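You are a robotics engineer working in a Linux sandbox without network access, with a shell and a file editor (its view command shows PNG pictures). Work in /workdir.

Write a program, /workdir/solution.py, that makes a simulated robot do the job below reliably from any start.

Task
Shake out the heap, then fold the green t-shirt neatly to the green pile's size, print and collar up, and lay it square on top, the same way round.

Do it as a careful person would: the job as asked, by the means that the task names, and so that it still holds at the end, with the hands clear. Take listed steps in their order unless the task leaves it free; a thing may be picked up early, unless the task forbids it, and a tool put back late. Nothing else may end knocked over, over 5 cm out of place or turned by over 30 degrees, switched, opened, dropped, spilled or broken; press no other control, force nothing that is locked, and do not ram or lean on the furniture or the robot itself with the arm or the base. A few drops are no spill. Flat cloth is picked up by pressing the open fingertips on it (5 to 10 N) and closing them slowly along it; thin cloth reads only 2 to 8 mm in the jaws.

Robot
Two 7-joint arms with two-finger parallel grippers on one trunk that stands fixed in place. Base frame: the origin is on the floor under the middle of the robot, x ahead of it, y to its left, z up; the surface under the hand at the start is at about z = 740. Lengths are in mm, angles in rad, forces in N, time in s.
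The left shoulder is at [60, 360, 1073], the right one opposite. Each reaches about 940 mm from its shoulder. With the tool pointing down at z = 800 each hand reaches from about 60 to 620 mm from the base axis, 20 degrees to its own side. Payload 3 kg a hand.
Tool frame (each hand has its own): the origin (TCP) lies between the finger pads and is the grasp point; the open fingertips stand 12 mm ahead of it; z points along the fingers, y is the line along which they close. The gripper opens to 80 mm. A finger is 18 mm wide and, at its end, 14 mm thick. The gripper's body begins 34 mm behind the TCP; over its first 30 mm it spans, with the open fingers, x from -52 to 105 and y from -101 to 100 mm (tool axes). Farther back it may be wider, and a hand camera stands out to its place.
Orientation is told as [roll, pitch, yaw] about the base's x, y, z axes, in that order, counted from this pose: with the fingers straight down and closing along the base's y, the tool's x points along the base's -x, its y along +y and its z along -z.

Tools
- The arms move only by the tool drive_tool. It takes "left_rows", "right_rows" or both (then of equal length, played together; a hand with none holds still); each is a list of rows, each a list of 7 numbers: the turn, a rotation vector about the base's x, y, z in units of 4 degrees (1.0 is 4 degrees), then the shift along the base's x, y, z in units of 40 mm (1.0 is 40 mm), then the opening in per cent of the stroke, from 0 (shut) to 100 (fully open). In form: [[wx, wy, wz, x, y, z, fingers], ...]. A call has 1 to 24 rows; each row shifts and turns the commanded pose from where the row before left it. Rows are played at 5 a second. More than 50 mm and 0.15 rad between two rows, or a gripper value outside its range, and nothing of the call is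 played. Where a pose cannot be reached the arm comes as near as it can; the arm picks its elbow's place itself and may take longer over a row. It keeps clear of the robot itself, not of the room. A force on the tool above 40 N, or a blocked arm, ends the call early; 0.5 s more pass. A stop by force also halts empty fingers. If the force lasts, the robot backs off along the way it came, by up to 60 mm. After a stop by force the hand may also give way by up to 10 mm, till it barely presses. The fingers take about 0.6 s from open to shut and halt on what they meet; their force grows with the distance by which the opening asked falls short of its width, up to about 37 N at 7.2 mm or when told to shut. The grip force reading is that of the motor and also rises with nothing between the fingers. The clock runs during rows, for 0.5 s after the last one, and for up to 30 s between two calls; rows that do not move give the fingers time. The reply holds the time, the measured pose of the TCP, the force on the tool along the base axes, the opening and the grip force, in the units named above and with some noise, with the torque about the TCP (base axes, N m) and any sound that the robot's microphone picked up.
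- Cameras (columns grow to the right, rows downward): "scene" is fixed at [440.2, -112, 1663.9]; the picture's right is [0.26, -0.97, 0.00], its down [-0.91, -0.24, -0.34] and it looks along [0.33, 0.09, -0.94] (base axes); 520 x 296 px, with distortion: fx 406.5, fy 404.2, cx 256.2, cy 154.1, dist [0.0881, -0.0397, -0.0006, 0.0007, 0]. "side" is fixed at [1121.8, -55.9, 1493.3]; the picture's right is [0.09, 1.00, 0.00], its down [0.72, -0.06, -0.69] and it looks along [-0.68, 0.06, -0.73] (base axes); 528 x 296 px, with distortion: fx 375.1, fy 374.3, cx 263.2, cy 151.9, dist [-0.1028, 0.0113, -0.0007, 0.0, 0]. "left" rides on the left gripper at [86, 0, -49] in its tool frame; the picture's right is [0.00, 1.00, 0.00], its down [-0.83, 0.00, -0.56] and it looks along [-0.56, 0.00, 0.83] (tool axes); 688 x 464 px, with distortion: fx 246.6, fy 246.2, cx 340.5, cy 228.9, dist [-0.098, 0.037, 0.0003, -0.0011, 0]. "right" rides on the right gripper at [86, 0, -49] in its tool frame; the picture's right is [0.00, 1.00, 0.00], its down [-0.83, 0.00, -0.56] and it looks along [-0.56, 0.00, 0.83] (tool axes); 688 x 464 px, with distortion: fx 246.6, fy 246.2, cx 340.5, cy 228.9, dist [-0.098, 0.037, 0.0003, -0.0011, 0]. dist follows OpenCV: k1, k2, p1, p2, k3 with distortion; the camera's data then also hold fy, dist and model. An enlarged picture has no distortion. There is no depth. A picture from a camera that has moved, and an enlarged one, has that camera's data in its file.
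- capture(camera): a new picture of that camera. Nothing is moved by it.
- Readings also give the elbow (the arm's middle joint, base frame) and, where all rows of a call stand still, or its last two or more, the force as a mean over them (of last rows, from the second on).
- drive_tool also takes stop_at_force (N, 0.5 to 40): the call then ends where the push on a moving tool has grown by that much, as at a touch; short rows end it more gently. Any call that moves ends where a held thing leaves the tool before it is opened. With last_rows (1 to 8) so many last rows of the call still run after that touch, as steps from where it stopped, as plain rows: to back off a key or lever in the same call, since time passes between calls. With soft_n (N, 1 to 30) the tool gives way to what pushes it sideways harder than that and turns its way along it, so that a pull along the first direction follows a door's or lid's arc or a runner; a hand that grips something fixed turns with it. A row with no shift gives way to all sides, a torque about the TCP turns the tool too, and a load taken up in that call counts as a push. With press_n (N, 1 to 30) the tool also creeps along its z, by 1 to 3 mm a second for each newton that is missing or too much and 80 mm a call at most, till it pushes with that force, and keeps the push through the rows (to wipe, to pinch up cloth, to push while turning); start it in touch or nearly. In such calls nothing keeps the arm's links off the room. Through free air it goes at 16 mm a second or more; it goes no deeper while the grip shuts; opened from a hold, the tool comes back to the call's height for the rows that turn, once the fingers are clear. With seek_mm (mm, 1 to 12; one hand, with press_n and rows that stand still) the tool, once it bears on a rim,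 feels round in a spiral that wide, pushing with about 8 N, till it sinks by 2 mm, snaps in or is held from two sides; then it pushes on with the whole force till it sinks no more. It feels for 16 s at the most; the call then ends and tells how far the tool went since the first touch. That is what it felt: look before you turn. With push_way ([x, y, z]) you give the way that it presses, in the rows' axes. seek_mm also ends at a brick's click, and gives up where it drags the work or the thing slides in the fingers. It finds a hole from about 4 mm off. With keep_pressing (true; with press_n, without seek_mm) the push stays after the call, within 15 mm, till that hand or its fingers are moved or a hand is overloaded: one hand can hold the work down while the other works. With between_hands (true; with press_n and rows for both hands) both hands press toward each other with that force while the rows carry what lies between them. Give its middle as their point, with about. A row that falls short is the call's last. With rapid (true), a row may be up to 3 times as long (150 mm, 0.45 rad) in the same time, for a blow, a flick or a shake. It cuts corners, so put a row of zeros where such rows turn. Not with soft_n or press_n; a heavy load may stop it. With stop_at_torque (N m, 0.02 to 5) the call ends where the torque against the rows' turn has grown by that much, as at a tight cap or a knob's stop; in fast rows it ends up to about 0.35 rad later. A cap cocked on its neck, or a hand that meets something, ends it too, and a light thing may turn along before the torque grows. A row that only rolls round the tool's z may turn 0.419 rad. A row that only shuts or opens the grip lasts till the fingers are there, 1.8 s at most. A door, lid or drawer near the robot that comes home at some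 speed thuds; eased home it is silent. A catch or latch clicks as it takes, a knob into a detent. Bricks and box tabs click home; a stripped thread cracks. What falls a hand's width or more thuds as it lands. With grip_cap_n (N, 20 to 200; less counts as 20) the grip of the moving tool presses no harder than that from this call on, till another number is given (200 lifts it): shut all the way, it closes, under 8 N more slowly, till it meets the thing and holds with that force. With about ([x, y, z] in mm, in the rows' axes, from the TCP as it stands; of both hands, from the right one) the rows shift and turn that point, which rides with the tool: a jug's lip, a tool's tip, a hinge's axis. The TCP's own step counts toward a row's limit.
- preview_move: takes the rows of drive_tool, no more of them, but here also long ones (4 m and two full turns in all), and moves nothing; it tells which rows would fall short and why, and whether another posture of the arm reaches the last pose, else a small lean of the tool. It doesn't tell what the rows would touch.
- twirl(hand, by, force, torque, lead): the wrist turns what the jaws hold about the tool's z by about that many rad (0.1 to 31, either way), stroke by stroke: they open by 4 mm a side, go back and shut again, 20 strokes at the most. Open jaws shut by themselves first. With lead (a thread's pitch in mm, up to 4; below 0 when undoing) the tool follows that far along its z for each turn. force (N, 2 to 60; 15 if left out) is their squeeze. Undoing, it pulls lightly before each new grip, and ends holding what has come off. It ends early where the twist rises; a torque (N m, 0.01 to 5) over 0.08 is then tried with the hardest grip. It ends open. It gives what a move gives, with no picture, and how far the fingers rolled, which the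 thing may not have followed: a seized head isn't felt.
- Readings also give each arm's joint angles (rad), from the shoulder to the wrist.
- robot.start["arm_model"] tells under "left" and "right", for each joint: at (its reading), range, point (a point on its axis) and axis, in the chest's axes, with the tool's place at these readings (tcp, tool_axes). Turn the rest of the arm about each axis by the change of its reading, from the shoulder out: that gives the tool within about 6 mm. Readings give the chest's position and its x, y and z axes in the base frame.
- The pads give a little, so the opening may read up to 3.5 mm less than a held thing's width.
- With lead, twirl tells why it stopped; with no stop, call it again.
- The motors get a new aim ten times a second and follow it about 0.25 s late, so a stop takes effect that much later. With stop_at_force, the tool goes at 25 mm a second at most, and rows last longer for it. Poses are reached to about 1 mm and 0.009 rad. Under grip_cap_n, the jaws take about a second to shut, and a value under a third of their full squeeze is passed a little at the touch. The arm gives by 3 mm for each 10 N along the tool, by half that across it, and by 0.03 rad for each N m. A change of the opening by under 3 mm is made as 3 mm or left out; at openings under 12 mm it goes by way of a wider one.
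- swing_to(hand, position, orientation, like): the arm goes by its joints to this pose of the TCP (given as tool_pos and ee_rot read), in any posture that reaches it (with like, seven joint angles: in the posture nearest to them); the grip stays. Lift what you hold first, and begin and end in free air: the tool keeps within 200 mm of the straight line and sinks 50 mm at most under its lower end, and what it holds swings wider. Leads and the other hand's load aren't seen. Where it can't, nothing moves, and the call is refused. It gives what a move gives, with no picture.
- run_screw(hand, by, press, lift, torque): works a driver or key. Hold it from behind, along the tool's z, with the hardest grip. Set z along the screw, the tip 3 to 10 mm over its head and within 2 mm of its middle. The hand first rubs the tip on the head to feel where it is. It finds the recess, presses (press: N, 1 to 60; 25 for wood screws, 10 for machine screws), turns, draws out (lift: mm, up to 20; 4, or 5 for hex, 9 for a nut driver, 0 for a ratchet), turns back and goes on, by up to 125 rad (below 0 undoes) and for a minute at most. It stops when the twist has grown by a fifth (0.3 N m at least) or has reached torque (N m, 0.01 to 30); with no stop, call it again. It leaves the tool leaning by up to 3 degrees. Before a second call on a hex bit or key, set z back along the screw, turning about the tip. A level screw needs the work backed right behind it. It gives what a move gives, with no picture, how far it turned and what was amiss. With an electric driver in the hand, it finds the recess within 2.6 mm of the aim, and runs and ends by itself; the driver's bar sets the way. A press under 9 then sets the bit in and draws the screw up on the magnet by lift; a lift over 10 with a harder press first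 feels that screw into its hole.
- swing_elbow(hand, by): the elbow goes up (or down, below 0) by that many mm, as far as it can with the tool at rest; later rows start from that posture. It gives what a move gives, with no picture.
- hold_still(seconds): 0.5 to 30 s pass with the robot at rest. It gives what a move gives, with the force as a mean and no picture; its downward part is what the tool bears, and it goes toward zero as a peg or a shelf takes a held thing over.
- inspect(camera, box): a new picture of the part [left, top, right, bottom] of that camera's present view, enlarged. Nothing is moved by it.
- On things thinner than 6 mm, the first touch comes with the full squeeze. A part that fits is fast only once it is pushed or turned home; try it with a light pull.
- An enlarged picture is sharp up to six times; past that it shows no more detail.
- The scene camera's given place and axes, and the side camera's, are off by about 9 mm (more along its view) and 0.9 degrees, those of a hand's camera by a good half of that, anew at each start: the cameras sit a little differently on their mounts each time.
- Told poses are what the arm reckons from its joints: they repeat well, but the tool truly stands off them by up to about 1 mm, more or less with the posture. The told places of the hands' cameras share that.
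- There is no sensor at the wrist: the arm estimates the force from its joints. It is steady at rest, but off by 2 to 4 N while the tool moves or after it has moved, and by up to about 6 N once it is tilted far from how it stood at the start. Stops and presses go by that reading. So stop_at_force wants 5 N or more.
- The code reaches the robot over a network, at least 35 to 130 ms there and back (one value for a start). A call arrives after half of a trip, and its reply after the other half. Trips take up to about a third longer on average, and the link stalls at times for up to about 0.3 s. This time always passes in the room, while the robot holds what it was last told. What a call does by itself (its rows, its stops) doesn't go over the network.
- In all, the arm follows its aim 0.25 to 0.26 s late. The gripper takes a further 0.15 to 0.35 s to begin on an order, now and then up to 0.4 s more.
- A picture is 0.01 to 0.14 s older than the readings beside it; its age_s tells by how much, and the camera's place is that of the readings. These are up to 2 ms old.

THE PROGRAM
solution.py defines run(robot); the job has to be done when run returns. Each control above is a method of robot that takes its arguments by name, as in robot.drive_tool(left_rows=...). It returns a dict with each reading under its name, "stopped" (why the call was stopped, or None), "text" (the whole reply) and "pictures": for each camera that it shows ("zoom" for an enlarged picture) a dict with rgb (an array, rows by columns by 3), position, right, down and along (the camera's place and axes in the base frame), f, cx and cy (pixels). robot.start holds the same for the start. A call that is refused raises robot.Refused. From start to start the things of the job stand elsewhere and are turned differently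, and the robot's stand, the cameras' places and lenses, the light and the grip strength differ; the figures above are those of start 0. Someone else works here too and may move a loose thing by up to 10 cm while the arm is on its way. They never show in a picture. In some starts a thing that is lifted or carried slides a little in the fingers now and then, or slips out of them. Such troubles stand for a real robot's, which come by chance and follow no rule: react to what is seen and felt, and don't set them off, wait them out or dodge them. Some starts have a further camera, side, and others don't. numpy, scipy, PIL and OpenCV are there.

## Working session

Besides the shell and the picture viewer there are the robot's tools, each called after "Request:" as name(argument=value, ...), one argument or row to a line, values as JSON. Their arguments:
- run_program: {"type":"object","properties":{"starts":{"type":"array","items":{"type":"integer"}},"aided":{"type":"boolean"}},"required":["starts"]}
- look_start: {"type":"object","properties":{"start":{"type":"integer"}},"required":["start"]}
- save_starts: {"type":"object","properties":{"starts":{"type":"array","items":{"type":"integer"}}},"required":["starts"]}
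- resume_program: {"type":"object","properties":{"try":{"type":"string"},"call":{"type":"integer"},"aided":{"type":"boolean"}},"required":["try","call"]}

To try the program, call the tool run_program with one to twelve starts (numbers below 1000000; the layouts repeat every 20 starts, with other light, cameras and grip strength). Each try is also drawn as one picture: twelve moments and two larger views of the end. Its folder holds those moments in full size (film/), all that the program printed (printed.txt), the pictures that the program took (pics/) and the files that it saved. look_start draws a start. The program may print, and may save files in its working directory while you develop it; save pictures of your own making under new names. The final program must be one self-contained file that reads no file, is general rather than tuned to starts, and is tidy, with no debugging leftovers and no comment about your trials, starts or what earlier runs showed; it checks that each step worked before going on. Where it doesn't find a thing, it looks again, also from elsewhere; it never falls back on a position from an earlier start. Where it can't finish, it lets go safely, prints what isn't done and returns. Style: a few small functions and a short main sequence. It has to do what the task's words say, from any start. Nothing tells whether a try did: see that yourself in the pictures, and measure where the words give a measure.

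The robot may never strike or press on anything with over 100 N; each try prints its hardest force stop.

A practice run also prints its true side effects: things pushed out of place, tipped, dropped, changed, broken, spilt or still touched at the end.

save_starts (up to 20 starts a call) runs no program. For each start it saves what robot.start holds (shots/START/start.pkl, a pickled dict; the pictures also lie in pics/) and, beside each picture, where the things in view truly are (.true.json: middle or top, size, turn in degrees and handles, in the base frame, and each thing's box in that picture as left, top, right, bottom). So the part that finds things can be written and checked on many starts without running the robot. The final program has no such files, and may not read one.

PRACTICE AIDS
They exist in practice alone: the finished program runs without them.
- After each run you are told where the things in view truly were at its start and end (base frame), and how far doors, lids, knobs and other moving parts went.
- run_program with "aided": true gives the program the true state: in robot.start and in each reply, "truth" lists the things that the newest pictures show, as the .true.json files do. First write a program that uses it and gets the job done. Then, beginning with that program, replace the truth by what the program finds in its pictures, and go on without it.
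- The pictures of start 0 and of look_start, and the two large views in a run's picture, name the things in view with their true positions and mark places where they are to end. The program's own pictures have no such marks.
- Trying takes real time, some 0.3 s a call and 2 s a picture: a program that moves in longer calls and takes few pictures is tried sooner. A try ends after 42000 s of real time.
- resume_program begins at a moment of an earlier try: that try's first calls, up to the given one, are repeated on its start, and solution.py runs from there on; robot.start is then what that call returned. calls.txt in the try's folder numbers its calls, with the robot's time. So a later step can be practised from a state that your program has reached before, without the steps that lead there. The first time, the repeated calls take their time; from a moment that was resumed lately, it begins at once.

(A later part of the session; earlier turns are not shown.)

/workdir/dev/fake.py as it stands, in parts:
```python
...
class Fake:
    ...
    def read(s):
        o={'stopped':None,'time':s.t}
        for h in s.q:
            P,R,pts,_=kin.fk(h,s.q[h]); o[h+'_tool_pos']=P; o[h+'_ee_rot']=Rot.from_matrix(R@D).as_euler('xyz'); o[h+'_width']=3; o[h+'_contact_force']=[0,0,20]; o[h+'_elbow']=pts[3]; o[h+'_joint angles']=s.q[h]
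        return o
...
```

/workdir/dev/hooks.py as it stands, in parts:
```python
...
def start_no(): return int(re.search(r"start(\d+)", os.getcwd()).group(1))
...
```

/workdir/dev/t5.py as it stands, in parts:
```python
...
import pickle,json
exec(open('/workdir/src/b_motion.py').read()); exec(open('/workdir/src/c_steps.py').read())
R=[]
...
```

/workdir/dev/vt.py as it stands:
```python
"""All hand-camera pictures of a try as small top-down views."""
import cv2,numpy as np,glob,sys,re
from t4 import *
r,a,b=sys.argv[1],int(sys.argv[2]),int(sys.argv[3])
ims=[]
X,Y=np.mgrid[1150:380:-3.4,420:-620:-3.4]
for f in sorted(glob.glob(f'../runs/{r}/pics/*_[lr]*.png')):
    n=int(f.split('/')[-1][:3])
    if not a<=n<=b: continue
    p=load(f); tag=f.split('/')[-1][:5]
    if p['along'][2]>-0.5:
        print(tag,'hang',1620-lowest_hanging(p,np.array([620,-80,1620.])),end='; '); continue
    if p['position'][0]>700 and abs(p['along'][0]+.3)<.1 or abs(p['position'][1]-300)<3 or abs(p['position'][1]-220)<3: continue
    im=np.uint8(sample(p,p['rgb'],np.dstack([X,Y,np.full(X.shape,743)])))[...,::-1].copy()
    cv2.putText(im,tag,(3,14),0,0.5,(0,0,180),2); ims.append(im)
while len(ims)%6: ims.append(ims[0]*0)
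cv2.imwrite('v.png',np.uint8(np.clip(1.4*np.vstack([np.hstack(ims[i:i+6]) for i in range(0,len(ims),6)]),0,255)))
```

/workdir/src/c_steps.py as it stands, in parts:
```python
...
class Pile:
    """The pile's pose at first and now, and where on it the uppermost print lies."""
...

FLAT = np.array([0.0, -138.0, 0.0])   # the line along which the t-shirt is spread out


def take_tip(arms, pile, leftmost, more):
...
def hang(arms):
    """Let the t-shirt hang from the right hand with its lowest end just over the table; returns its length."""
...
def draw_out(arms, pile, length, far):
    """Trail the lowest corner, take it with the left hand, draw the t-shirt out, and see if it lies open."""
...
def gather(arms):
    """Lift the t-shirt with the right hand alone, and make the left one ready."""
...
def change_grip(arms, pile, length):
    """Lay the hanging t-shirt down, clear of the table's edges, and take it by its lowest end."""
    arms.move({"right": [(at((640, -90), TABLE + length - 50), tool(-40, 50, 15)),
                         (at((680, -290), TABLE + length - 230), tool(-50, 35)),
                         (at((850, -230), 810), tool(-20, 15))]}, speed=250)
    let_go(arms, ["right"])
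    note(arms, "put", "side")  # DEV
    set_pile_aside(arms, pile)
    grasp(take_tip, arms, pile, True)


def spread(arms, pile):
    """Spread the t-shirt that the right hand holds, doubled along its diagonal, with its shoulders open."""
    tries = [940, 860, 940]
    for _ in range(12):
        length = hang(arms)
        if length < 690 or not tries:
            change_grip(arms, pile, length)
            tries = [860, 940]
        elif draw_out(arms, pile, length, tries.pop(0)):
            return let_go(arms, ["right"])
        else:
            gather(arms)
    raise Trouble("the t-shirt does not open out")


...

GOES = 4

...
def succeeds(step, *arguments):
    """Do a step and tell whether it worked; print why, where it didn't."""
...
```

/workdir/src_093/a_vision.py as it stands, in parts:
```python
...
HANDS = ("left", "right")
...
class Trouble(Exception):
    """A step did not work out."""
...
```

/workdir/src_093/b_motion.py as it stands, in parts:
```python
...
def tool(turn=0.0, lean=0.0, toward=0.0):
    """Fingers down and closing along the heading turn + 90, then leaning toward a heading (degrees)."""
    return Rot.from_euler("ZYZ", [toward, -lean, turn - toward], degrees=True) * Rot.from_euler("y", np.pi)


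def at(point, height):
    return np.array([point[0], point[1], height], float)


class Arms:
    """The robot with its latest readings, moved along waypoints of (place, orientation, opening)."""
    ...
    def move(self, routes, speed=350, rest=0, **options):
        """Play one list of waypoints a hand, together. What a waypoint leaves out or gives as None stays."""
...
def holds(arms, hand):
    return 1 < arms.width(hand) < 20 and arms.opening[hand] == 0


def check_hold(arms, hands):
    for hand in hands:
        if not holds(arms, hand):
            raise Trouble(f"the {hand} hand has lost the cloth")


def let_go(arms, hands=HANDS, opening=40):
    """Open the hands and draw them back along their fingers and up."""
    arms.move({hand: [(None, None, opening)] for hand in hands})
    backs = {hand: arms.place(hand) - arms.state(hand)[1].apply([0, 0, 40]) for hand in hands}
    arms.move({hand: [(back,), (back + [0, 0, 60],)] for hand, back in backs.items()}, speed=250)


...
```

View /workdir/dev/v1.png

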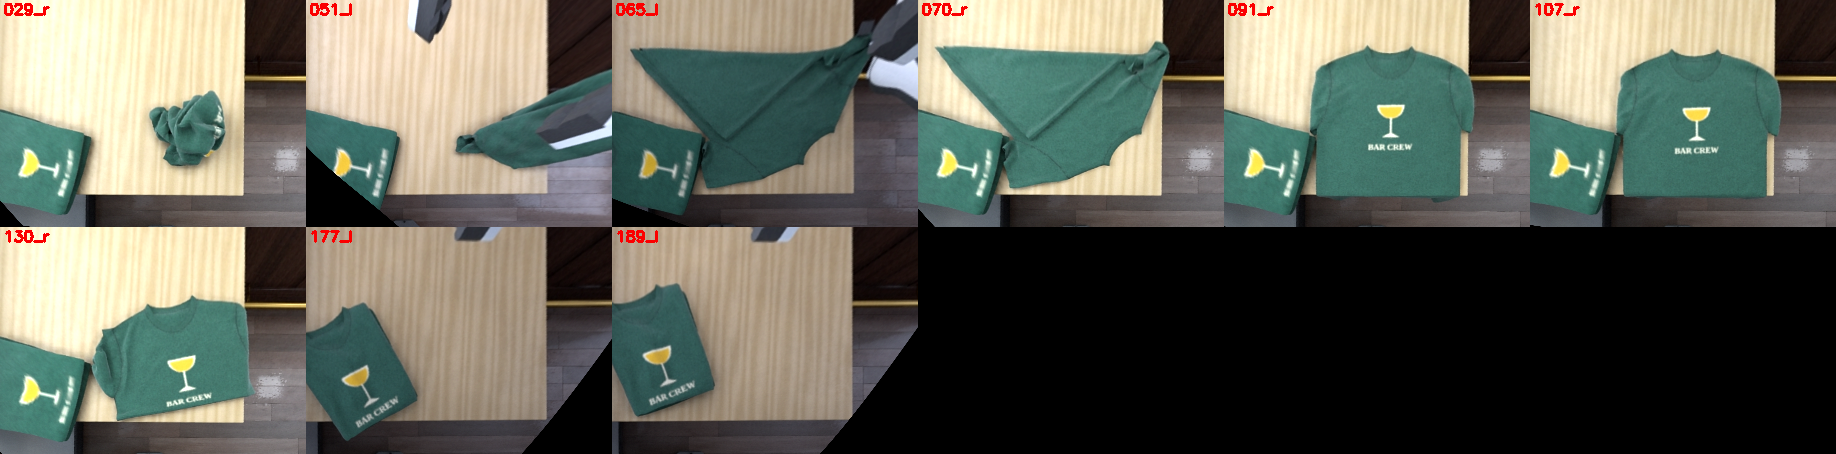

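View /workdir/dev/v.png

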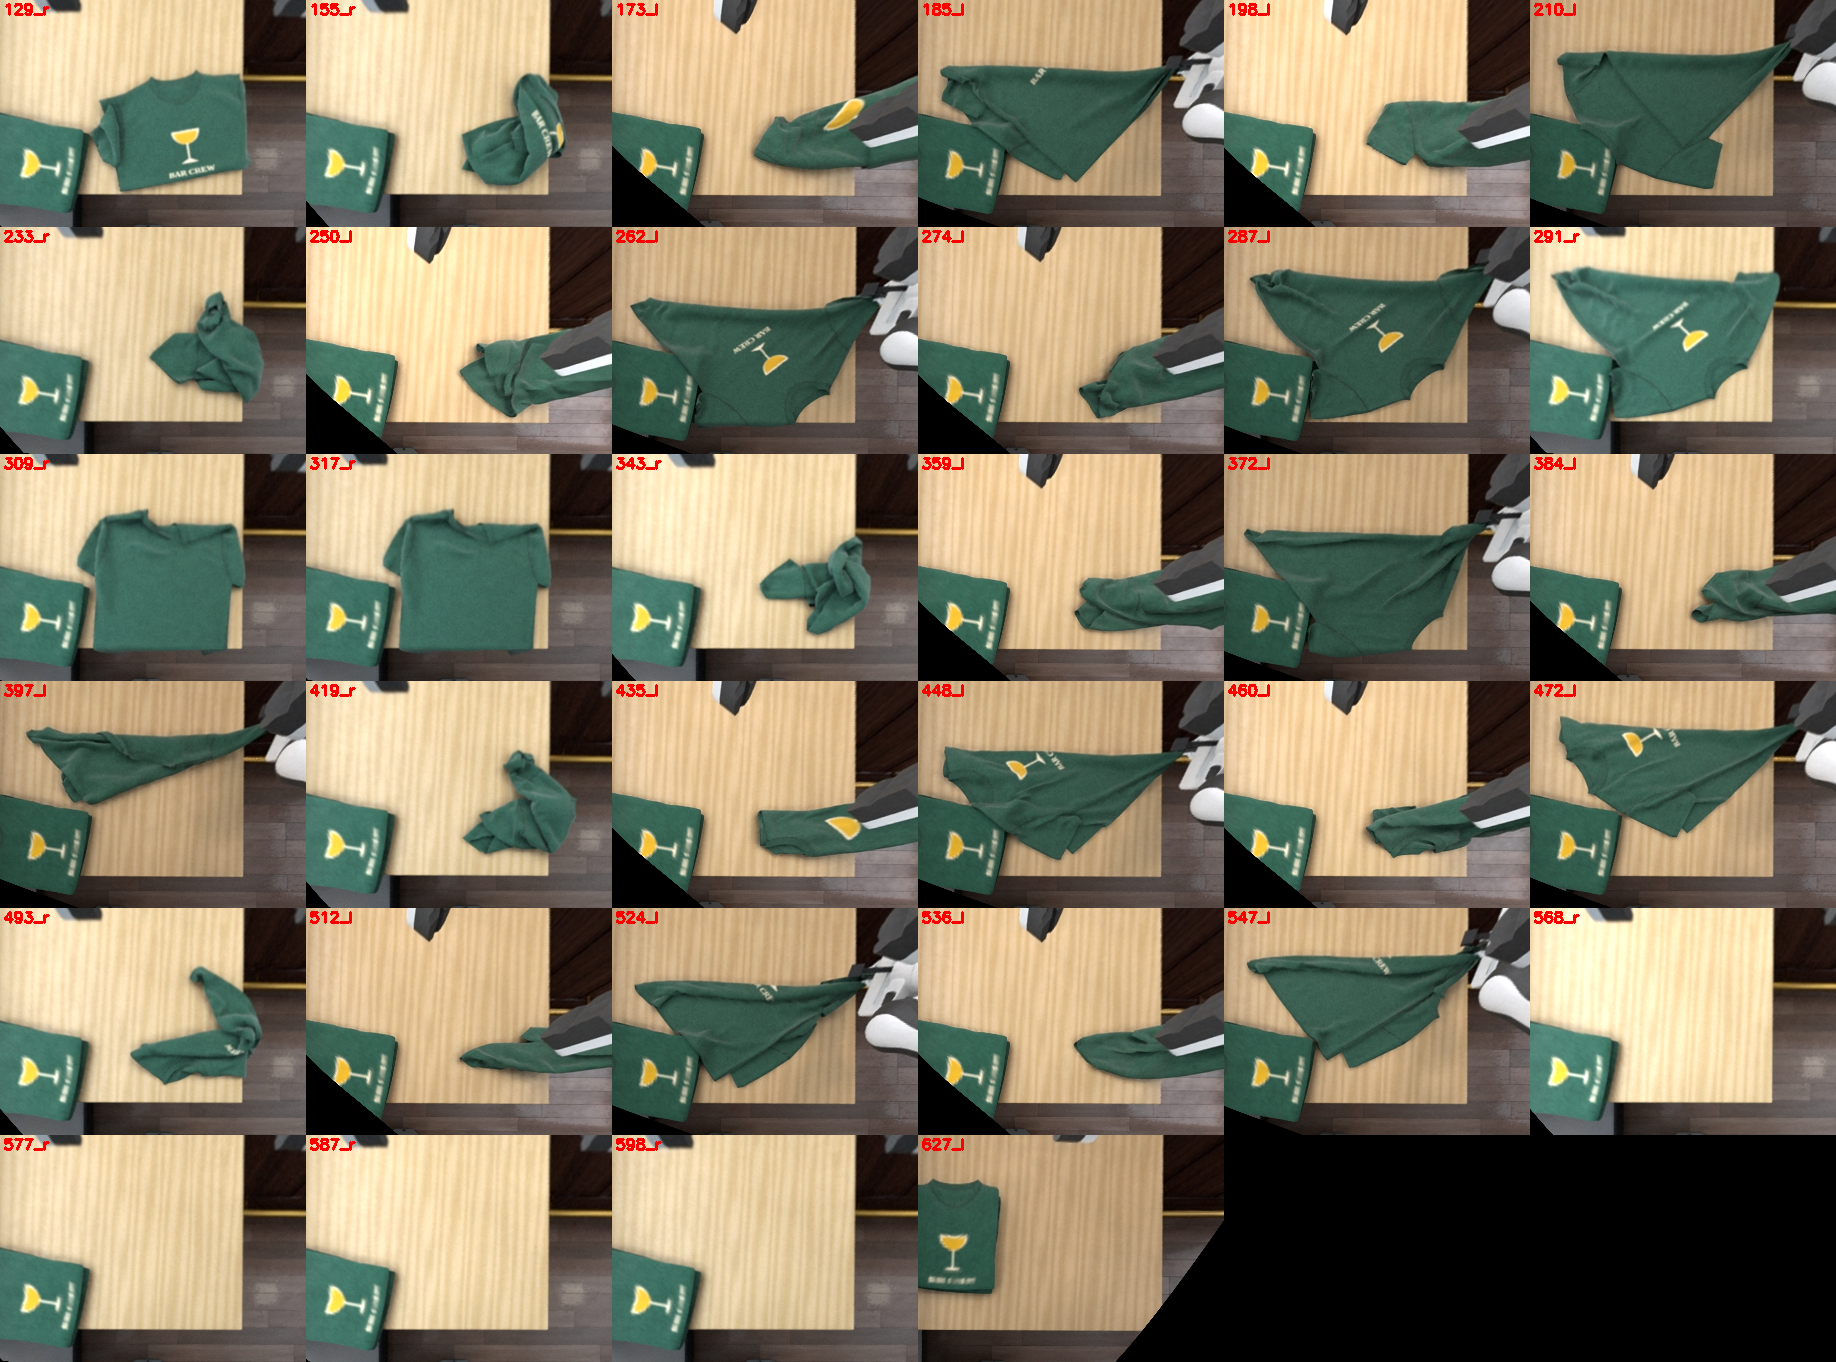

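```bash
cd /workdir; python - <<'EOF'
s=open('src/c_steps.py').read()
old=s[s.index('    tries = [940, 860, 940]\n'):s.index('    raise Trouble("the t-shirt does not open out")')]
new='''    draws = 0
    for _ in range(12):
        length = hang(arms)
        if length < 690 or draws == len(DRAWS):
            change_grip(arms, pile, length)
            draws = 0
        elif draw_out(arms, pile, length, DRAWS[draws]):
            return let_go(arms, ["right"])
        else:
            gather(arms)
            draws += 1
'''
s=s.replace(old,new)
s=s.replace('''FLAT = np.array([0.0, -138.0, 0.0])   # the line along which the t-shirt is spread out
''','''FLAT = np.array([0.0, -138.0, 0.0])   # the line along which the t-shirt is spread out
DRAWS = (940, 860, 940)               # how far ahead it is drawn out, in turn, before the grip is changed
''')
s=s.replace('GOES = 4','GOES = 6')
open('src/c_steps.py','w').write(s)
EOF
cat > dev/r3.py <<'EOF'


def run(robot):
    arms, pile = Arms(robot), Pile()
    pile.pose = pile.home = np.array([594, 322, 79.])
    if holds(arms, "right") or holds(arms, "left"):
        arms.move({hand: [(None, None, 40)] for hand in HANDS}, rest=5)
    print("RESULT", any(succeeds(fold, arms, pile, go) for go in range(1, GOES)))
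    print("POSE", *pile.pose)
    print(" " * 2200)
EOF
bash dev/mk.sh src/a_vision.py src/b_motion.py src/c_steps.py dev/hooks.py dev/r3.py; grep -n capture runs/092_start407/calls.txt | head -22; grep -n capture runs/093_start500/calls.txt
```

```text
2:2 1.5 s capture
4:4 4.2 s capture
18:18 39.1 s capture
20:20 42.6 s capture
23:23 46.6 s capture
25:25 49.3 s capture
27:27 51.8 s capture
35:35 68.4 s capture
37:37 69.4 s capture
40:40 75.5 s capture
52:52 96.4 s capture
56:56 101.2 s capture
58:58 103.9 s capture
74:74 141.2 s capture
76:76 143.9 s capture
90:90 175.9 s capture
92:92 178.6 s capture
95:95 182.2 s capture
97:97 185.0 s capture
103:103 194.4 s capture
112:112 211.4 s capture
114:114 212.3 s capture
2:2 1.2 s capture
4:4 3.8 s capture
18:18 34.9 s capture
20:20 37.5 s capture
23:23 41.1 s capture
25:25 43.7 s capture
27:27 46.1 s capture
35:35 62.9 s capture
37:37 63.7 s capture
40:40 69.7 s capture
52:52 89.6 s capture
56:56 94.2 s capture
58:58 96.8 s capture
72:72 128.7 s capture
74:74 131.2 s capture
88:88 162.0 s capture
90:90 164.7 s capture
93:93 168.1 s capture
95:95 170.7 s capture
115:115 212.3 s capture
117:117 214.9 s capture
120:120 218.5 s capture
122:122 221.1 s capture
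135:135 250.9 s capture
137:137 253.5 s capture
146:146 268.8 s capture
148:148 271.4 s capture
```

Request:
resume_program(
  try="093_start500",
  call=96,
)

```text
start 500: the program ran to its end; ended at 781 s after 373 calls; force stops 0; side effects: staff pile was pushed out of place; picture: runs/094_start500/film.png
truly, at the start (base frame, mm): green t-shirt middle [698.0, -232.0, 784.0], its own corners (two of the hem, then the upper outer ends) [[792.0, -225.0, 743.0], [688.0, -251.0, 742.0], [779.0, -107.0, 752.0], [767.0, -292.0, 741.0]], the middle of its top edge [589.0, -201.0, 744.0], 12% lying open; folded green t-shirt middle [836.0, 265.0, 769.0], turned -83.0 degrees; folded green t-shirt middle [841.0, 264.0, 749.0], turned -86.0 degrees
truly, at the end (base frame, mm): green t-shirt middle [593.0, 309.0, 791.0], its own corners (two of the hem, then the upper outer ends) [[580.0, 469.0, 781.0], [630.0, 435.0, 781.0], [547.0, 373.0, 780.0], [652.0, 345.0, 792.0]], the middle of its top edge [630.0, 489.0, 781.0], 28% lying open
-194.   13.] [ 220.  137. -146.]
halved t=735.9 w 80.0 79.6 el 341
twist -0.17 t=739.4 w 80.0 79.6 el 340
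ends t=749.8 w 7.0 3.5 el 204
top [-34.   2.   2. 807.] reach [ 170. -181.  140. -131.]
folded t=780.6 w 80.0 80.0 el 354
RESULT True
POSE 596.2287351445208 325.1784318470249 79.36837580936226
```

```bash
cd /workdir/dev; grep -v "^twist" ../runs/094_start500/printed.txt | cut -c1-150; python vt.py 094_start500 1 999
```

```text
anywhere [550. -12.] t=180.5 w 80.0 80.0 el 340
hang 588.0 t=197.5 w 80.0 3.5 el 346
put t=206.8 w 80.0 40.2 el 352
pile [596. 324.  79.] off [2. 2. 0.]
tip [586.   8.] -75 t=219.8 w 80.0 80.0 el 339
hang 711.0 t=236.4 w 80.0 7.8 el 345
tip [ 692. -141.] -129 t=242.4 w 80.0 5.5 el 311
diag t=258.5 w 3.5 5.1 el 361
area 162055 False t=267.1 w 80.0 5.5 el 282
hang 728.0 t=282.3 w 80.0 5.1 el 342
tip [ 622. -107.] -76 t=288.7 w 80.0 5.1 el 310
diag t=300.1 w 2.7 5.1 el 366
area 163970 False t=308.9 w 80.0 5.1 el 277
hang 732.0 t=323.5 w 80.0 5.1 el 341
tip [ 664. -111.] -88 t=329.5 w 80.0 5.1 el 309
diag t=340.4 w 3.1 5.1 el 364
area 160051 False t=349.0 w 80.0 5.1 el 278
hang 737.0 t=362.8 w 80.0 5.1 el 341
put t=372.4 w 80.0 40.2 el 356
pile [597. 324.  79.] off [3. 2. 0.]
tip [638. -23.] -66 t=385.4 w 80.0 80.0 el 338
hang 800.0 t=399.6 w 80.0 2.3 el 342
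tip [600. -96.] -84 t=405.8 w 80.0 2.3 el 309
diag t=422.3 w 3.5 2.3 el 363
area 231006 False t=430.7 w 80.0 2.3 el 280
hang 819.0 t=444.8 w 80.0 2.3 el 342
tip [624. -66.] -84 t=451.0 w 80.0 2.3 el 309
diag t=462.0 w 2.7 2.3 el 366
area 221928 False t=471.2 w 79.6 2.3 el 276
hang 832.0 t=490.6 w 79.6 2.3 el 342
tip [ 628. -106.] -85 t=496.8 w 79.6 2.3 el 309
diag t=507.9 w 2.7 2.3 el 364
area 225623 True t=516.9 w 79.6 2.3 el 278
spread [[[531.0, -100.0], [794.0, -406.0]], [[531.0, -112.0], [798.0, -418.0]]] t=526.4 w 79.6 80.0 el 337
shaken t=542.5 w 2.3 2.0 el 309
flat t=548.3 w 2.3 2.0 el 245
fold: the print does not show
anywhere [ 550. -324.] t=565.3 w 80.0 80.0 el 340
hang 604.0 t=587.3 w 80.0 3.1 el 341
put t=596.3 w 80.0 40.2 el 356
pile [596. 324.  79.] off [2. 2. 0.]
tip [584.  -0.] -33 t=609.8 w 80.0 80.0 el 338
hang 821.0 t=622.5 w 80.0 3.5 el 341
tip [566. -93.] -70 t=628.8 w 80.0 3.1 el 309
diag t=641.4 w 2.7 3.1 el 368
area 218081 True t=650.6 w 79.6 3.1 el 276
spread [[[543.0, -89.0], [794.0, -410.0]], [[543.0, -102.0], [798.0, -424.0]]] t=659.9 w 79.6 80.0 el 337
shaken t=677.2 w 3.1 3.5 el 311
flat t=682.4 w 3.1 3.5 el 245
flat [ 773. -123.   -1.] [ 235. -234.  222.]
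flat [ 776. -134.   -1.] [ 244. -235.  226.]
seams t=710.6 w 3.9 2.7 el 280
pile [596. 325.  79.] off [2. 3. 0.]
halved [ 689. -183.   14.] [ 220.  134. -143.]
halved [ 690. -194.   13.] [ 220.  137. -146.]
halved t=735.9 w 80.0 79.6 el 341
ends t=749.8 w 7.0 3.5 el 204
top [-34.   2.   2. 807.] reach [ 170. -181.  140. -131.]
folded t=780.6 w 80.0 80.0 el 354
RESULT True
POSE 596.2287351445208 325.1784318470249 79.36837580936226
                                                                                                                                                      
137_l hang 588.0; 139_l hang 588.0; 168_l hang 710.0; 170_l hang 712.0; 196_l hang 728.0; 198_l hang 728.0; 223_l hang 732.0; 225_l hang 730.0; 249_l hang 736.0; 252_l hang 736.0; 279_l hang 800.0; 281_l hang 800.0; 306_l hang 804.0; 308_l hang 834.0; 334_l hang 840.0; 336_l hang 822.0; 397_l hang 602.0; 399_l hang 606.0; 426_l hang 830.0; 428_l hang 812.0; 
```

View /workdir/dev/v.png

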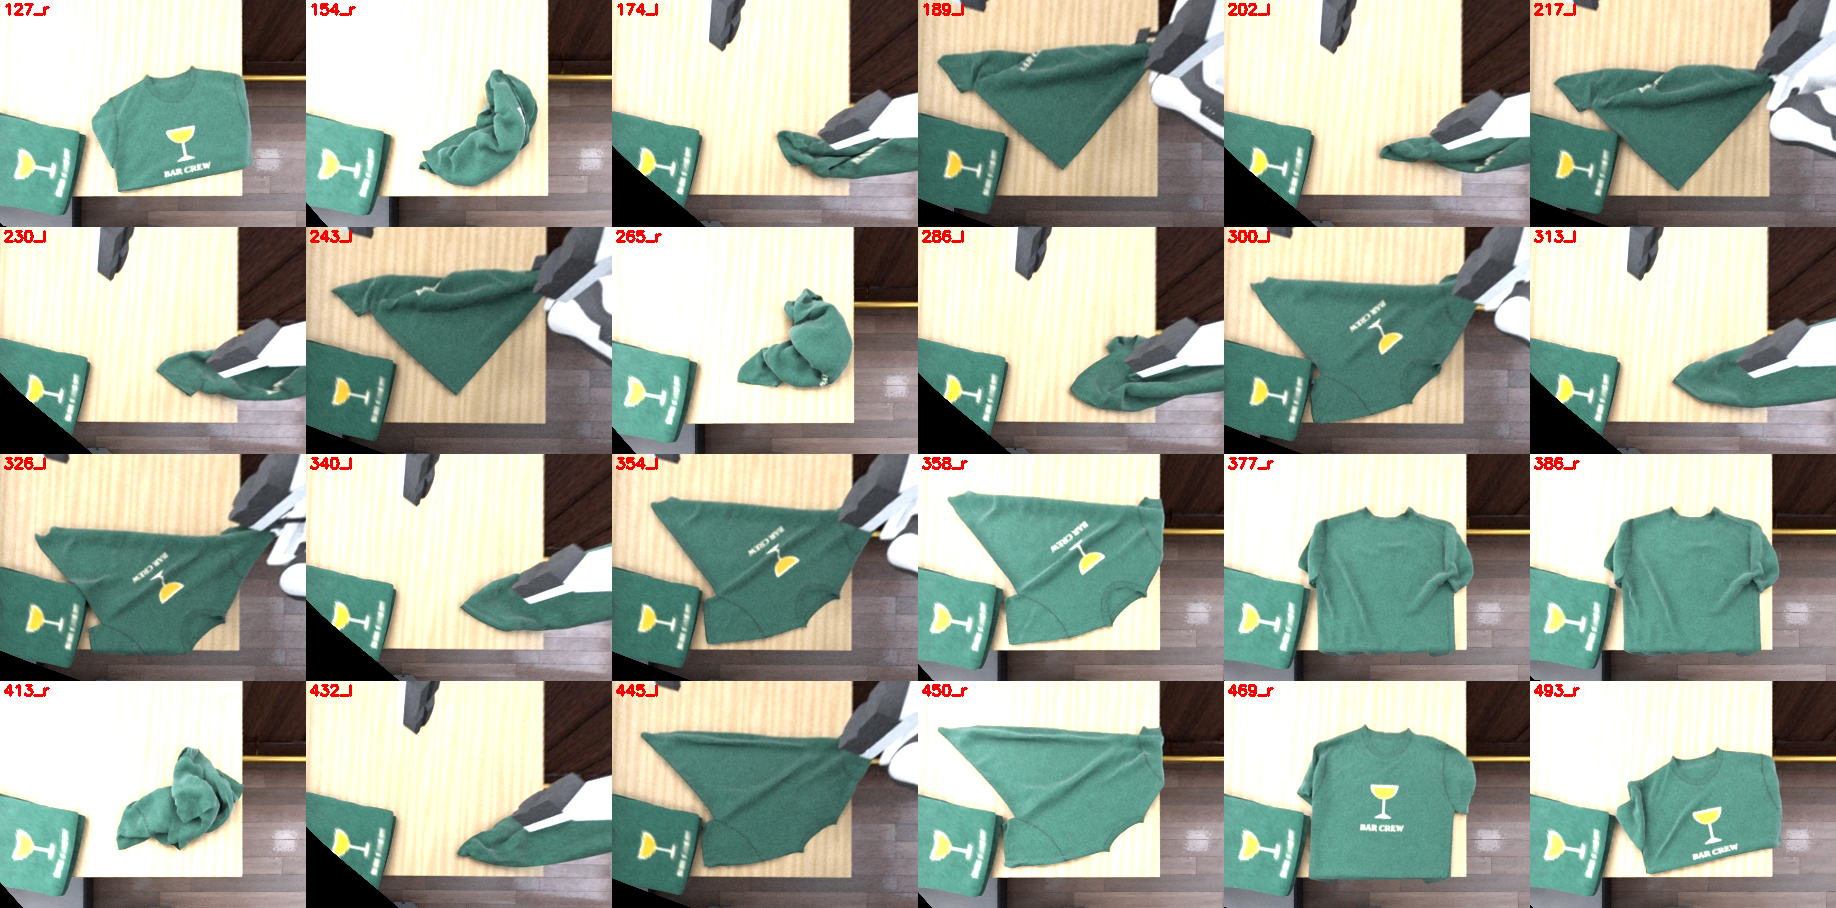

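```bash
cd /workdir; ls -l --time-style=full-iso runs/094_start500 | cut -c25-; ls -l --time-style=full-iso runs/094_start500/pics | awk '{print $7,$9}' | sed -n '2~30p'; for d in runs/093*; do ls -l --time-style=full-iso $d/film.png $d/solution.py $d/pics/002_left.png| awk '{printf "%s ", substr($7,1,8)}'; echo $d; done; nproc; uptime
```

```text
   10271 1970-01-01 00:00:00.000000000 +0000 calls.txt
    4096 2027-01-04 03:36:41.217381785 +0000 film
 1324851 1970-01-01 00:00:00.000000000 +0000 film.png
   12288 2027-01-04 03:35:47.578220223 +0000 pics
    5119 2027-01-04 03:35:47.581379825 +0000 printed.txt
   37407 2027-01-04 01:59:32.402938790 +0000 solution.py
00:00:00.000000000 127_right.json
00:00:00.000000000 183_side.json
00:00:00.000000000 252_left.json
00:00:00.000000000 306_left.json
00:00:00.000000000 373_side.json
00:00:00.000000000 428_left.json
00:00:00.000000000 497_side.json
00:00:00 00:00:00 01:00:42 runs/093_start500
00:00:00 00:00:00 01:00:41 runs/093_start501
00:00:00 00:00:00 01:00:41 runs/093_start503
00:00:00 00:00:00 01:00:42 runs/093_start506
00:00:00 00:00:00 01:00:56 runs/093_start507
00:00:00 00:00:00 01:00:57 runs/093_start508
00:00:00 00:00:00 01:00:42 runs/093_start510
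00:00:00 00:00:00 01:00:54 runs/093_start511
00:00:00 00:00:00 01:00:57 runs/093_start512
00:00:00 00:00:00 01:00:57 runs/093_start514
00:00:00 00:00:00 01:00:40 runs/093_start515
00:00:00 00:00:00 01:00:57 runs/093_start516
2
 03:40:23 up 16:22,  0 users,  load average: 0.00, 0.00, 0.00
```

```bash
cd /workdir; sed -i 's/GOES = 6/GOES = 5/; s/(at((680, -290), TABLE + length - 230)/(at((680, -265), TABLE + length - 230)/; s/(at((850, -230), 810)/(at((850, -205), 810)/' src/c_steps.py
cat > dev/faults.py <<'EOF'


# ---- injected faults (practice only)
KIND = ["drop", "reject", "shifted", "left_shake", "right_half", "left_onto"][start_no() % 6]
DONE = []
def once(kind):
    if KIND == kind and not DONE:
        DONE.append(1); print("FAULT", kind); return True
class TooLong(Exception): pass
_hang, _check, _pinch, _carry = hang, check_fold, pinch, carry
def hang(arms):
    if arms.now["time"] > 950: raise TooLong
    if once("drop"):
        arms.move({"right": [(at((660, -160), 1330), tool(-10, 30, 25))]})
        arms.move({"right": [(None, None, 30)]}, rest=4); arms.move({"right": [(None, None, 0)]}, rest=4)
    return _hang(arms)
def check_fold(arms, pile):
    _check(arms, pile)
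    if once("reject"): raise Trouble("rejected")
def pinch(arms, spots, *a, **k):
    if once("shifted"):
        p, o, w = spots["right"]; d = np.array([690, -210]) - p
        spots = {"right": (p + 80 * d / np.linalg.norm(d), o, w)}
    return _pinch(arms, spots, *a, **k)
def carry(arms, pose, half, path, **k):
    _carry(arms, pose, half, path, **k)
    for kind, step, hand in (("left_shake", (520, 1450, 25), "left"), ("right_half", (380, 1135, 40), "right"), ("left_onto", (-70, 1290, 0), "left")):
        if path[0] == step and once(kind):
            arms.move({hand: [(None, None, 30)]}, rest=4); arms.move({hand: [(None, None, 0)]}, rest=4)
            if start_no() % 12 < 6: check_hold(arms, HANDS)
_run2 = run
def run(robot):
    try: _run2(robot)
    except TooLong: print("TOO LONG", " " * 2200)
EOF
bash dev/mk.sh src/a_vision.py src/b_motion.py src/c_steps.py dev/hooks.py dev/faults.py; python -m pyflakes solution.py | head; grep -n "680, -265\|850, -205\|GOES =" solution.py
```

```text
538:                         (at((680, -265), TABLE + length - 230), tool(-50, 35)),
539:                         (at((850, -205), 810), tool(-20, 15))]}, speed=250)
736:GOES = 5
python3.13: No module named pyflakes
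```

Request:
run_program(
  starts=[600,601,602,603,604,605,606,607,608,609,610,611],
)

```text
start 600: the program ran to its end; ended at 493 s after 289 calls; force stops 0; side effects: none; picture: runs/095_start600/film.png
truly, at the start (base frame, mm): green t-shirt middle [698.0, -232.0, 784.0], its own corners (two of the hem, then the upper outer ends) [[792.0, -225.0, 743.0], [688.0, -251.0, 742.0], [779.0, -107.0, 752.0], [767.0, -292.0, 741.0]], the middle of its top edge [589.0, -201.0, 744.0], 12% lying open; folded green t-shirt middle [836.0, 265.0, 769.0], turned -83.0 degrees; folded green t-shirt middle [841.0, 264.0, 749.0], turned -86.0 degrees
truly, at the end (base frame, mm): green t-shirt middle [829.0, 261.0, 791.0], its own corners (two of the hem, then the upper outer ends) [[932.0, 303.0, 781.0], [992.0, 241.0, 783.0], [879.0, 336.0, 780.0], [876.0, 242.0, 784.0]], the middle of its top edge [1003.0, 328.0, 781.0], 30% lying open
e [592. 321.  80.] off [-247.   54.   73.]
twist 0.23 t=451.9 w 79.7 79.9 el 357
turned t=465.4 w 0.0 0.0 el 323
pile [766. 257.  29.] off [-73. -10.  22.]
twist 0.25 t=477.6 w 79.9 79.7 el 341
pushed t=483.4 w 79.9 79.7 el 299
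pile [838. 265.  16.] off [-1. -2.  9.]
end t=492.5 w 79.9 79.7 el 347

start 601: the program ran to its end; ended at 1001 s after 590 calls; force stops 0; side effects: none; picture: runs/095_start601/film.png
truly, at the start (base frame, mm): green t-shirt middle [698.0, -233.0, 784.0], its own corners (two of the hem, then the upper outer ends) [[792.0, -225.0, 743.0], [688.0, -251.0, 742.0], [779.0, -108.0, 752.0], [767.0, -292.0, 741.0]], the middle of its top edge [589.0, -201.0, 744.0], 12% lying open; folded green t-shirt middle [781.0, 319.0, 769.0], turned -96.0 degrees; folded green t-shirt middle [785.0, 306.0, 749.0], turned -98.0 degrees
truly, at the end (base frame, mm): green t-shirt middle [778.0, 326.0, 792.0], its own corners (two of the hem, then the upper outer ends) [[883.0, 362.0, 789.0], [926.0, 287.0, 785.0], [848.0, 384.0, 780.0], [835.0, 317.0, 801.0]], the middle of its top edge [964.0, 356.0, 781.0], 29% lying open
6.]
twist 0.33 t=952.4 w 79.7 80.0 el 356
twist 1.01 t=955.7 w 79.7 80.0 el 355
turned t=970.3 w 0.0 0.0 el 351
pile [714. 316.  28.] off [-71.  -2.  34.]
twist 0.04 t=985.2 w 80.0 79.7 el 353
pushed t=991.9 w 80.0 79.7 el 358
pile [794. 326.   4.] off [ 9.  7. 10.]
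end t=1001.1 w 80.0 79.7 el 351

start 602: the program ran to its end; ended at 454 s after 278 calls; force stops 0; side effects: none; picture: runs/095_start602/film.png
truly, at the start (base frame, mm): green t-shirt middle [698.0, -233.0, 784.0], its own corners (two of the hem, then the upper outer ends) [[792.0, -225.0, 743.0], [688.0, -251.0, 742.0], [779.0, -108.0, 752.0], [767.0, -292.0, 741.0]], the middle of its top edge [589.0, -201.0, 744.0], 12% lying open; folded green t-shirt middle [768.0, 250.0, 769.0], turned -72.0 degrees; folded green t-shirt middle [772.0, 243.0, 749.0], turned -75.0 degrees
truly, at the end (base frame, mm): green t-shirt middle [757.0, 243.0, 791.0], its own corners (two of the hem, then the upper outer ends) [[869.0, 314.0, 781.0], [909.0, 255.0, 784.0], [782.0, 314.0, 780.0], [823.0, 231.0, 794.0]], the middle of its top edge [921.0, 329.0, 781.0], 30% lying open
e [586. 321.  76.] off [-182.   70.   59.]
twist 0.23 t=412.8 w 79.9 79.5 el 358
turned t=426.6 w 0.0 0.0 el 311
pile [702. 236.  29.] off [-66. -15.  12.]
twist 0.28 t=439.0 w 79.9 79.9 el 336
pushed t=444.6 w 79.9 79.9 el 274
pile [765. 245.  25.] off [-4. -7.  7.]
end t=453.9 w 79.9 79.9 el 345

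start 603: the program ran to its end; ended at 958 s after 557 calls; force stops 2, the hardest at 40 N; side effects: staff pile was pushed out of place; staff tee is still touched; picture: runs/095_start603/film.png
truly, at the start (base frame, mm): green t-shirt middle [698.0, -233.0, 784.0], its own corners (two of the hem, then the upper outer ends) [[792.0, -225.0, 743.0], [688.0, -251.0, 742.0], [779.0, -108.0, 752.0], [767.0, -292.0, 741.0]], the middle of its top edge [589.0, -201.0, 744.0], 12% lying open; folded green t-shirt middle [804.0, 323.0, 769.0], turned -96.0 degrees
truly, at the end (base frame, mm): green t-shirt middle [715.0, -216.0, 809.0], its own corners (two of the hem, then the upper outer ends) [[876.0, -208.0, 756.0], [710.0, -384.0, 767.0], [698.0, -154.0, 1048.0], [705.0, -259.0, 741.0]], the middle of its top edge [628.0, -74.0, 763.0], 19% lying open
 80.0 2.5 el 309
diag t=902.2 w 4.0 2.5 el 357
area 188631 False t=911.0 w 80.0 2.5 el 283
twist 0.67 t=920.5 w 80.0 2.5 el 338
hang 781.0 t=925.3 w 80.0 2.5 el 341
put t=934.7 w 80.0 40.5 el 356
pile [596. 328.  76.] off [-208.    6.   82.]
tip [740.  57.] -126 t=948.4 w 80.0 80.0 el 338
TOO LONG

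start 604: the program ran to its end; ended at 963 s after 544 calls; force stops 2, the hardest at 45 N; side effects: staff pile was pushed out of place; staff tee is still touched; picture: runs/095_start604/film.png
truly, at the start (base frame, mm): green t-shirt middle [682.0, -188.0, 784.0], its own corners (two of the hem, then the upper outer ends) [[588.0, -195.0, 743.0], [692.0, -169.0, 742.0], [601.0, -313.0, 752.0], [613.0, -128.0, 741.0]], the middle of its top edge [791.0, -219.0, 744.0], 12% lying open; folded green t-shirt middle [788.0, 292.0, 769.0], turned -103.0 degrees; folded green t-shirt middle [789.0, 286.0, 749.0], turned -105.0 degrees
truly, at the end (base frame, mm): green t-shirt middle [700.0, -276.0, 882.0], its own corners (two of the hem, then the upper outer ends) [[672.0, -358.0, 1126.0], [581.0, -341.0, 747.0], [650.0, -109.0, 741.0], [639.0, -335.0, 1080.0]], the middle of its top edge [704.0, -274.0, 751.0], 15% lying open
] off [-189.   35.   88.]
tip [607. 111.] -62 t=933.4 w 79.5 80.1 el 339
fold: stopped in row 2 (right hand): the force on the tool passed its limit at 45 N (the readings are from after the stop); the commanded pose is now the measured one
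anywhere [ 678. -247.] t=946.3 w 79.5 80.1 el 341
TOO LONG

start 605: the program ran to its end; ended at 596 s after 346 calls; force stops 1, the hardest at 40 N; side effects: staff tee on the floor; picture: runs/095_start605/film.png
truly, at the start (base frame, mm): green t-shirt middle [698.0, -233.0, 784.0], its own corners (two of the hem, then the upper outer ends) [[792.0, -225.0, 743.0], [688.0, -251.0, 742.0], [779.0, -108.0, 752.0], [767.0, -292.0, 741.0]], the middle of its top edge [589.0, -201.0, 744.0], 12% lying open
truly, at the end (base frame, mm): green t-shirt middle [700.0, -540.0, 20.0], its own corners (two of the hem, then the upper outer ends) [[791.0, -263.0, 17.0], [789.0, -477.0, 1.0], [766.0, -447.0, 7.0], [622.0, -739.0, 13.0]], the middle of its top edge [787.0, -520.0, 31.0], 24% lying open
9 79.9 el 340
anywhere [512. 178.] t=536.6 w 79.9 79.9 el 340
fold: a pinch took no cloth
Not done: the t-shirt does not lie neatly folded on the pile.
pile [574. 327.  78.] off [-268.   52.   95.]
slid t=587.4 w 0.0 0.0 el 354
pile [839. 288. -15.] off [-3. 13.  1.]
end t=595.8 w 79.9 79.6 el 346

start 606: the program ran to its end; ended at 1044 s after 594 calls; force stops 0; side effects: none; picture: runs/095_start606/film.png
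truly, at the start (base frame, mm): green t-shirt middle [698.0, -233.0, 784.0], its own corners (two of the hem, then the upper outer ends) [[792.0, -225.0, 743.0], [688.0, -251.0, 742.0], [779.0, -108.0, 752.0], [767.0, -292.0, 741.0]], the middle of its top edge [589.0, -201.0, 744.0], 12% lying open; folded green t-shirt middle [787.0, 329.0, 769.0], turned -93.0 degrees; folded green t-shirt middle [792.0, 316.0, 749.0], turned -96.0 degrees
truly, at the end (base frame, mm): green t-shirt middle [761.0, 334.0, 791.0], its own corners (two of the hem, then the upper outer ends) [[856.0, 352.0, 790.0], [874.0, 293.0, 784.0], [823.0, 405.0, 780.0], [833.0, 317.0, 790.0]], the middle of its top edge [947.0, 359.0, 781.0], 29% lying open
. 322.  78.] off [-195.   -9.   81.]
twist 0.12 t=1000.2 w 79.6 80.0 el 357
turned t=1014.8 w 0.0 0.0 el 364
pile [718. 323.  29.] off [-72.  -8.  31.]
twist -0.07 t=1027.8 w 79.4 80.0 el 353
pushed t=1034.4 w 79.6 80.0 el 355
pile [792. 336.   8.] off [ 3.  5. 11.]
end t=1043.9 w 79.4 80.0 el 352

start 607: the program ran to its end; ended at 673 s after 382 calls; force stops 0; side effects: none; picture: runs/095_start607/film.png
truly, at the start (base frame, mm): green t-shirt middle [682.0, -187.0, 784.0], its own corners (two of the hem, then the upper outer ends) [[588.0, -195.0, 743.0], [692.0, -169.0, 742.0], [601.0, -313.0, 752.0], [613.0, -128.0, 741.0]], the middle of its top edge [791.0, -219.0, 744.0], 12% lying open; folded green t-shirt middle [809.0, 296.0, 769.0], turned -93.0 degrees
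truly, at the end (base frame, mm): green t-shirt middle [799.0, 296.0, 789.0], its own corners (two of the hem, then the upper outer ends) [[925.0, 343.0, 780.0], [946.0, 273.0, 783.0], [863.0, 360.0, 780.0], [857.0, 247.0, 789.0]], the middle of its top edge [984.0, 333.0, 781.0], 30% lying open
e [592. 322.  79.] off [-220.   26.   82.]
twist 0.25 t=630.9 w 80.1 79.4 el 359
turned t=644.8 w 0.0 0.0 el 334
pile [738. 284.  29.] off [-74. -11.  31.]
twist 0.19 t=657.0 w 79.8 79.4 el 349
pushed t=663.2 w 79.8 79.4 el 335
pile [811. 297.  10.] off [-0.  2. 13.]
end t=672.3 w 79.8 79.4 el 351

start 608: the program ran to its end; ended at 493 s after 283 calls; force stops 0; side effects: none; picture: runs/095_start608/film.png
truly, at the start (base frame, mm): green t-shirt middle [698.0, -233.0, 784.0], its own corners (two of the hem, then the upper outer ends) [[792.0, -225.0, 743.0], [688.0, -251.0, 742.0], [779.0, -108.0, 752.0], [767.0, -292.0, 741.0]], the middle of its top edge [589.0, -201.0, 744.0], 12% lying open; folded green t-shirt middle [740.0, 298.0, 769.0], turned -91.0 degrees; folded green t-shirt middle [746.0, 289.0, 749.0], turned -93.0 degrees
truly, at the end (base frame, mm): green t-shirt middle [733.0, 297.0, 790.0], its own corners (two of the hem, then the upper outer ends) [[847.0, 328.0, 783.0], [874.0, 262.0, 791.0], [791.0, 356.0, 780.0], [787.0, 282.0, 794.0]], the middle of its top edge [926.0, 342.0, 781.0], 30% lying open
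 [590. 322.  78.] off [-153.   23.   78.]
twist 0.21 t=449.9 w 79.9 79.9 el 357
turned t=463.6 w 0.0 0.0 el 345
pile [667. 284.  27.] off [-76. -15.  28.]
twist -0.05 t=476.7 w 79.9 79.9 el 349
pushed t=483.0 w 79.9 79.9 el 343
pile [745. 296.   9.] off [ 2. -3. 10.]
end t=492.6 w 79.9 79.9 el 352

start 609: the program ran to its end; ended at 977 s after 561 calls; force stops 0; side effects: staff pile was pushed out of place; staff tee is still touched; picture: runs/095_start609/film.png
truly, at the start (base frame, mm): green t-shirt middle [682.0, -187.0, 784.0], its own corners (two of the hem, then the upper outer ends) [[588.0, -195.0, 743.0], [692.0, -169.0, 742.0], [601.0, -313.0, 752.0], [613.0, -128.0, 741.0]], the middle of its top edge [791.0, -219.0, 744.0], 12% lying open; folded green t-shirt middle [735.0, 323.0, 769.0], turned -97.0 degrees; folded green t-shirt middle [738.0, 312.0, 749.0], turned -100.0 degrees
truly, at the end (base frame, mm): green t-shirt middle [734.0, -250.0, 808.0], its own corners (two of the hem, then the upper outer ends) [[681.0, -287.0, 791.0], [582.0, -243.0, 741.0], [693.0, -197.0, 1041.0], [668.0, -320.0, 754.0]], the middle of its top edge [705.0, -181.0, 742.0], 15% lying open
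 2.9 el 241
fold: the print does not show
anywhere [ 551. -330.] t=917.3 w 79.9 79.9 el 340
twist 0.68 t=938.4 w 79.9 3.6 el 339
hang 587.0 t=943.2 w 79.9 3.4 el 341
put t=952.8 w 79.9 40.3 el 356
pile [593. 321.  77.] off [-146.   -1.   84.]
tip [643.  17.] -89 t=966.8 w 79.9 79.9 el 338
TOO LONG

start 610: the program ran to its end; ended at 454 s after 262 calls; force stops 0; side effects: none; picture: runs/095_start610/film.png
truly, at the start (base frame, mm): green t-shirt middle [698.0, -233.0, 784.0], its own corners (two of the hem, then the upper outer ends) [[792.0, -225.0, 743.0], [688.0, -251.0, 742.0], [779.0, -108.0, 752.0], [767.0, -292.0, 741.0]], the middle of its top edge [589.0, -201.0, 744.0], 12% lying open; folded green t-shirt middle [742.0, 262.0, 769.0], turned -80.0 degrees; folded green t-shirt middle [747.0, 264.0, 749.0], turned -83.0 degrees
truly, at the end (base frame, mm): green t-shirt middle [725.0, 261.0, 790.0], its own corners (two of the hem, then the upper outer ends) [[830.0, 346.0, 781.0], [859.0, 282.0, 781.0], [766.0, 300.0, 789.0], [792.0, 266.0, 791.0]], the middle of its top edge [901.0, 327.0, 781.0], 29% lying open
e [602. 323.  75.] off [-144.   59.   64.]
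twist 0.23 t=413.3 w 80.0 79.7 el 356
turned t=426.5 w 0.0 0.0 el 315
pile [681. 251.  29.] off [-64. -13.  19.]
twist 0.25 t=439.1 w 79.7 79.7 el 341
pushed t=444.9 w 79.7 79.7 el 299
pile [738. 263.  21.] off [-8. -2. 10.]
end t=454.0 w 79.7 79.7 el 347

start 611: the program ran to its end; ended at 848 s after 481 calls; force stops 0; side effects: none; picture: runs/095_start611/film.png
truly, at the start (base frame, mm): green t-shirt middle [682.0, -188.0, 784.0], its own corners (two of the hem, then the upper outer ends) [[588.0, -195.0, 743.0], [692.0, -169.0, 742.0], [601.0, -313.0, 752.0], [613.0, -128.0, 741.0]], the middle of its top edge [791.0, -219.0, 744.0], 12% lying open; folded green t-shirt middle [781.0, 270.0, 769.0], turned -109.0 degrees; folded green t-shirt middle [780.0, 271.0, 749.0], turned -112.0 degrees
truly, at the end (base frame, mm): green t-shirt middle [775.0, 282.0, 791.0], its own corners (two of the hem, then the upper outer ends) [[873.0, 392.0, 784.0], [851.0, 298.0, 794.0], [856.0, 318.0, 780.0], [827.0, 238.0, 794.0]], the middle of its top edge [964.0, 281.0, 781.0], 29% lying open
 [583. 315.  81.] off [-200.   47.  100.]
twist 0.42 t=801.5 w 80.0 80.0 el 357
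turned t=815.4 w 0.0 0.0 el 340
pile [709. 274.  29.] off [-74.   6.  48.]
twist -0.01 t=829.9 w 80.0 80.0 el 345
pushed t=837.7 w 80.0 80.0 el 369
pile [793. 281.  -2.] off [10. 13. 17.]
end t=847.2 w 80.0 80.0 el 346
```

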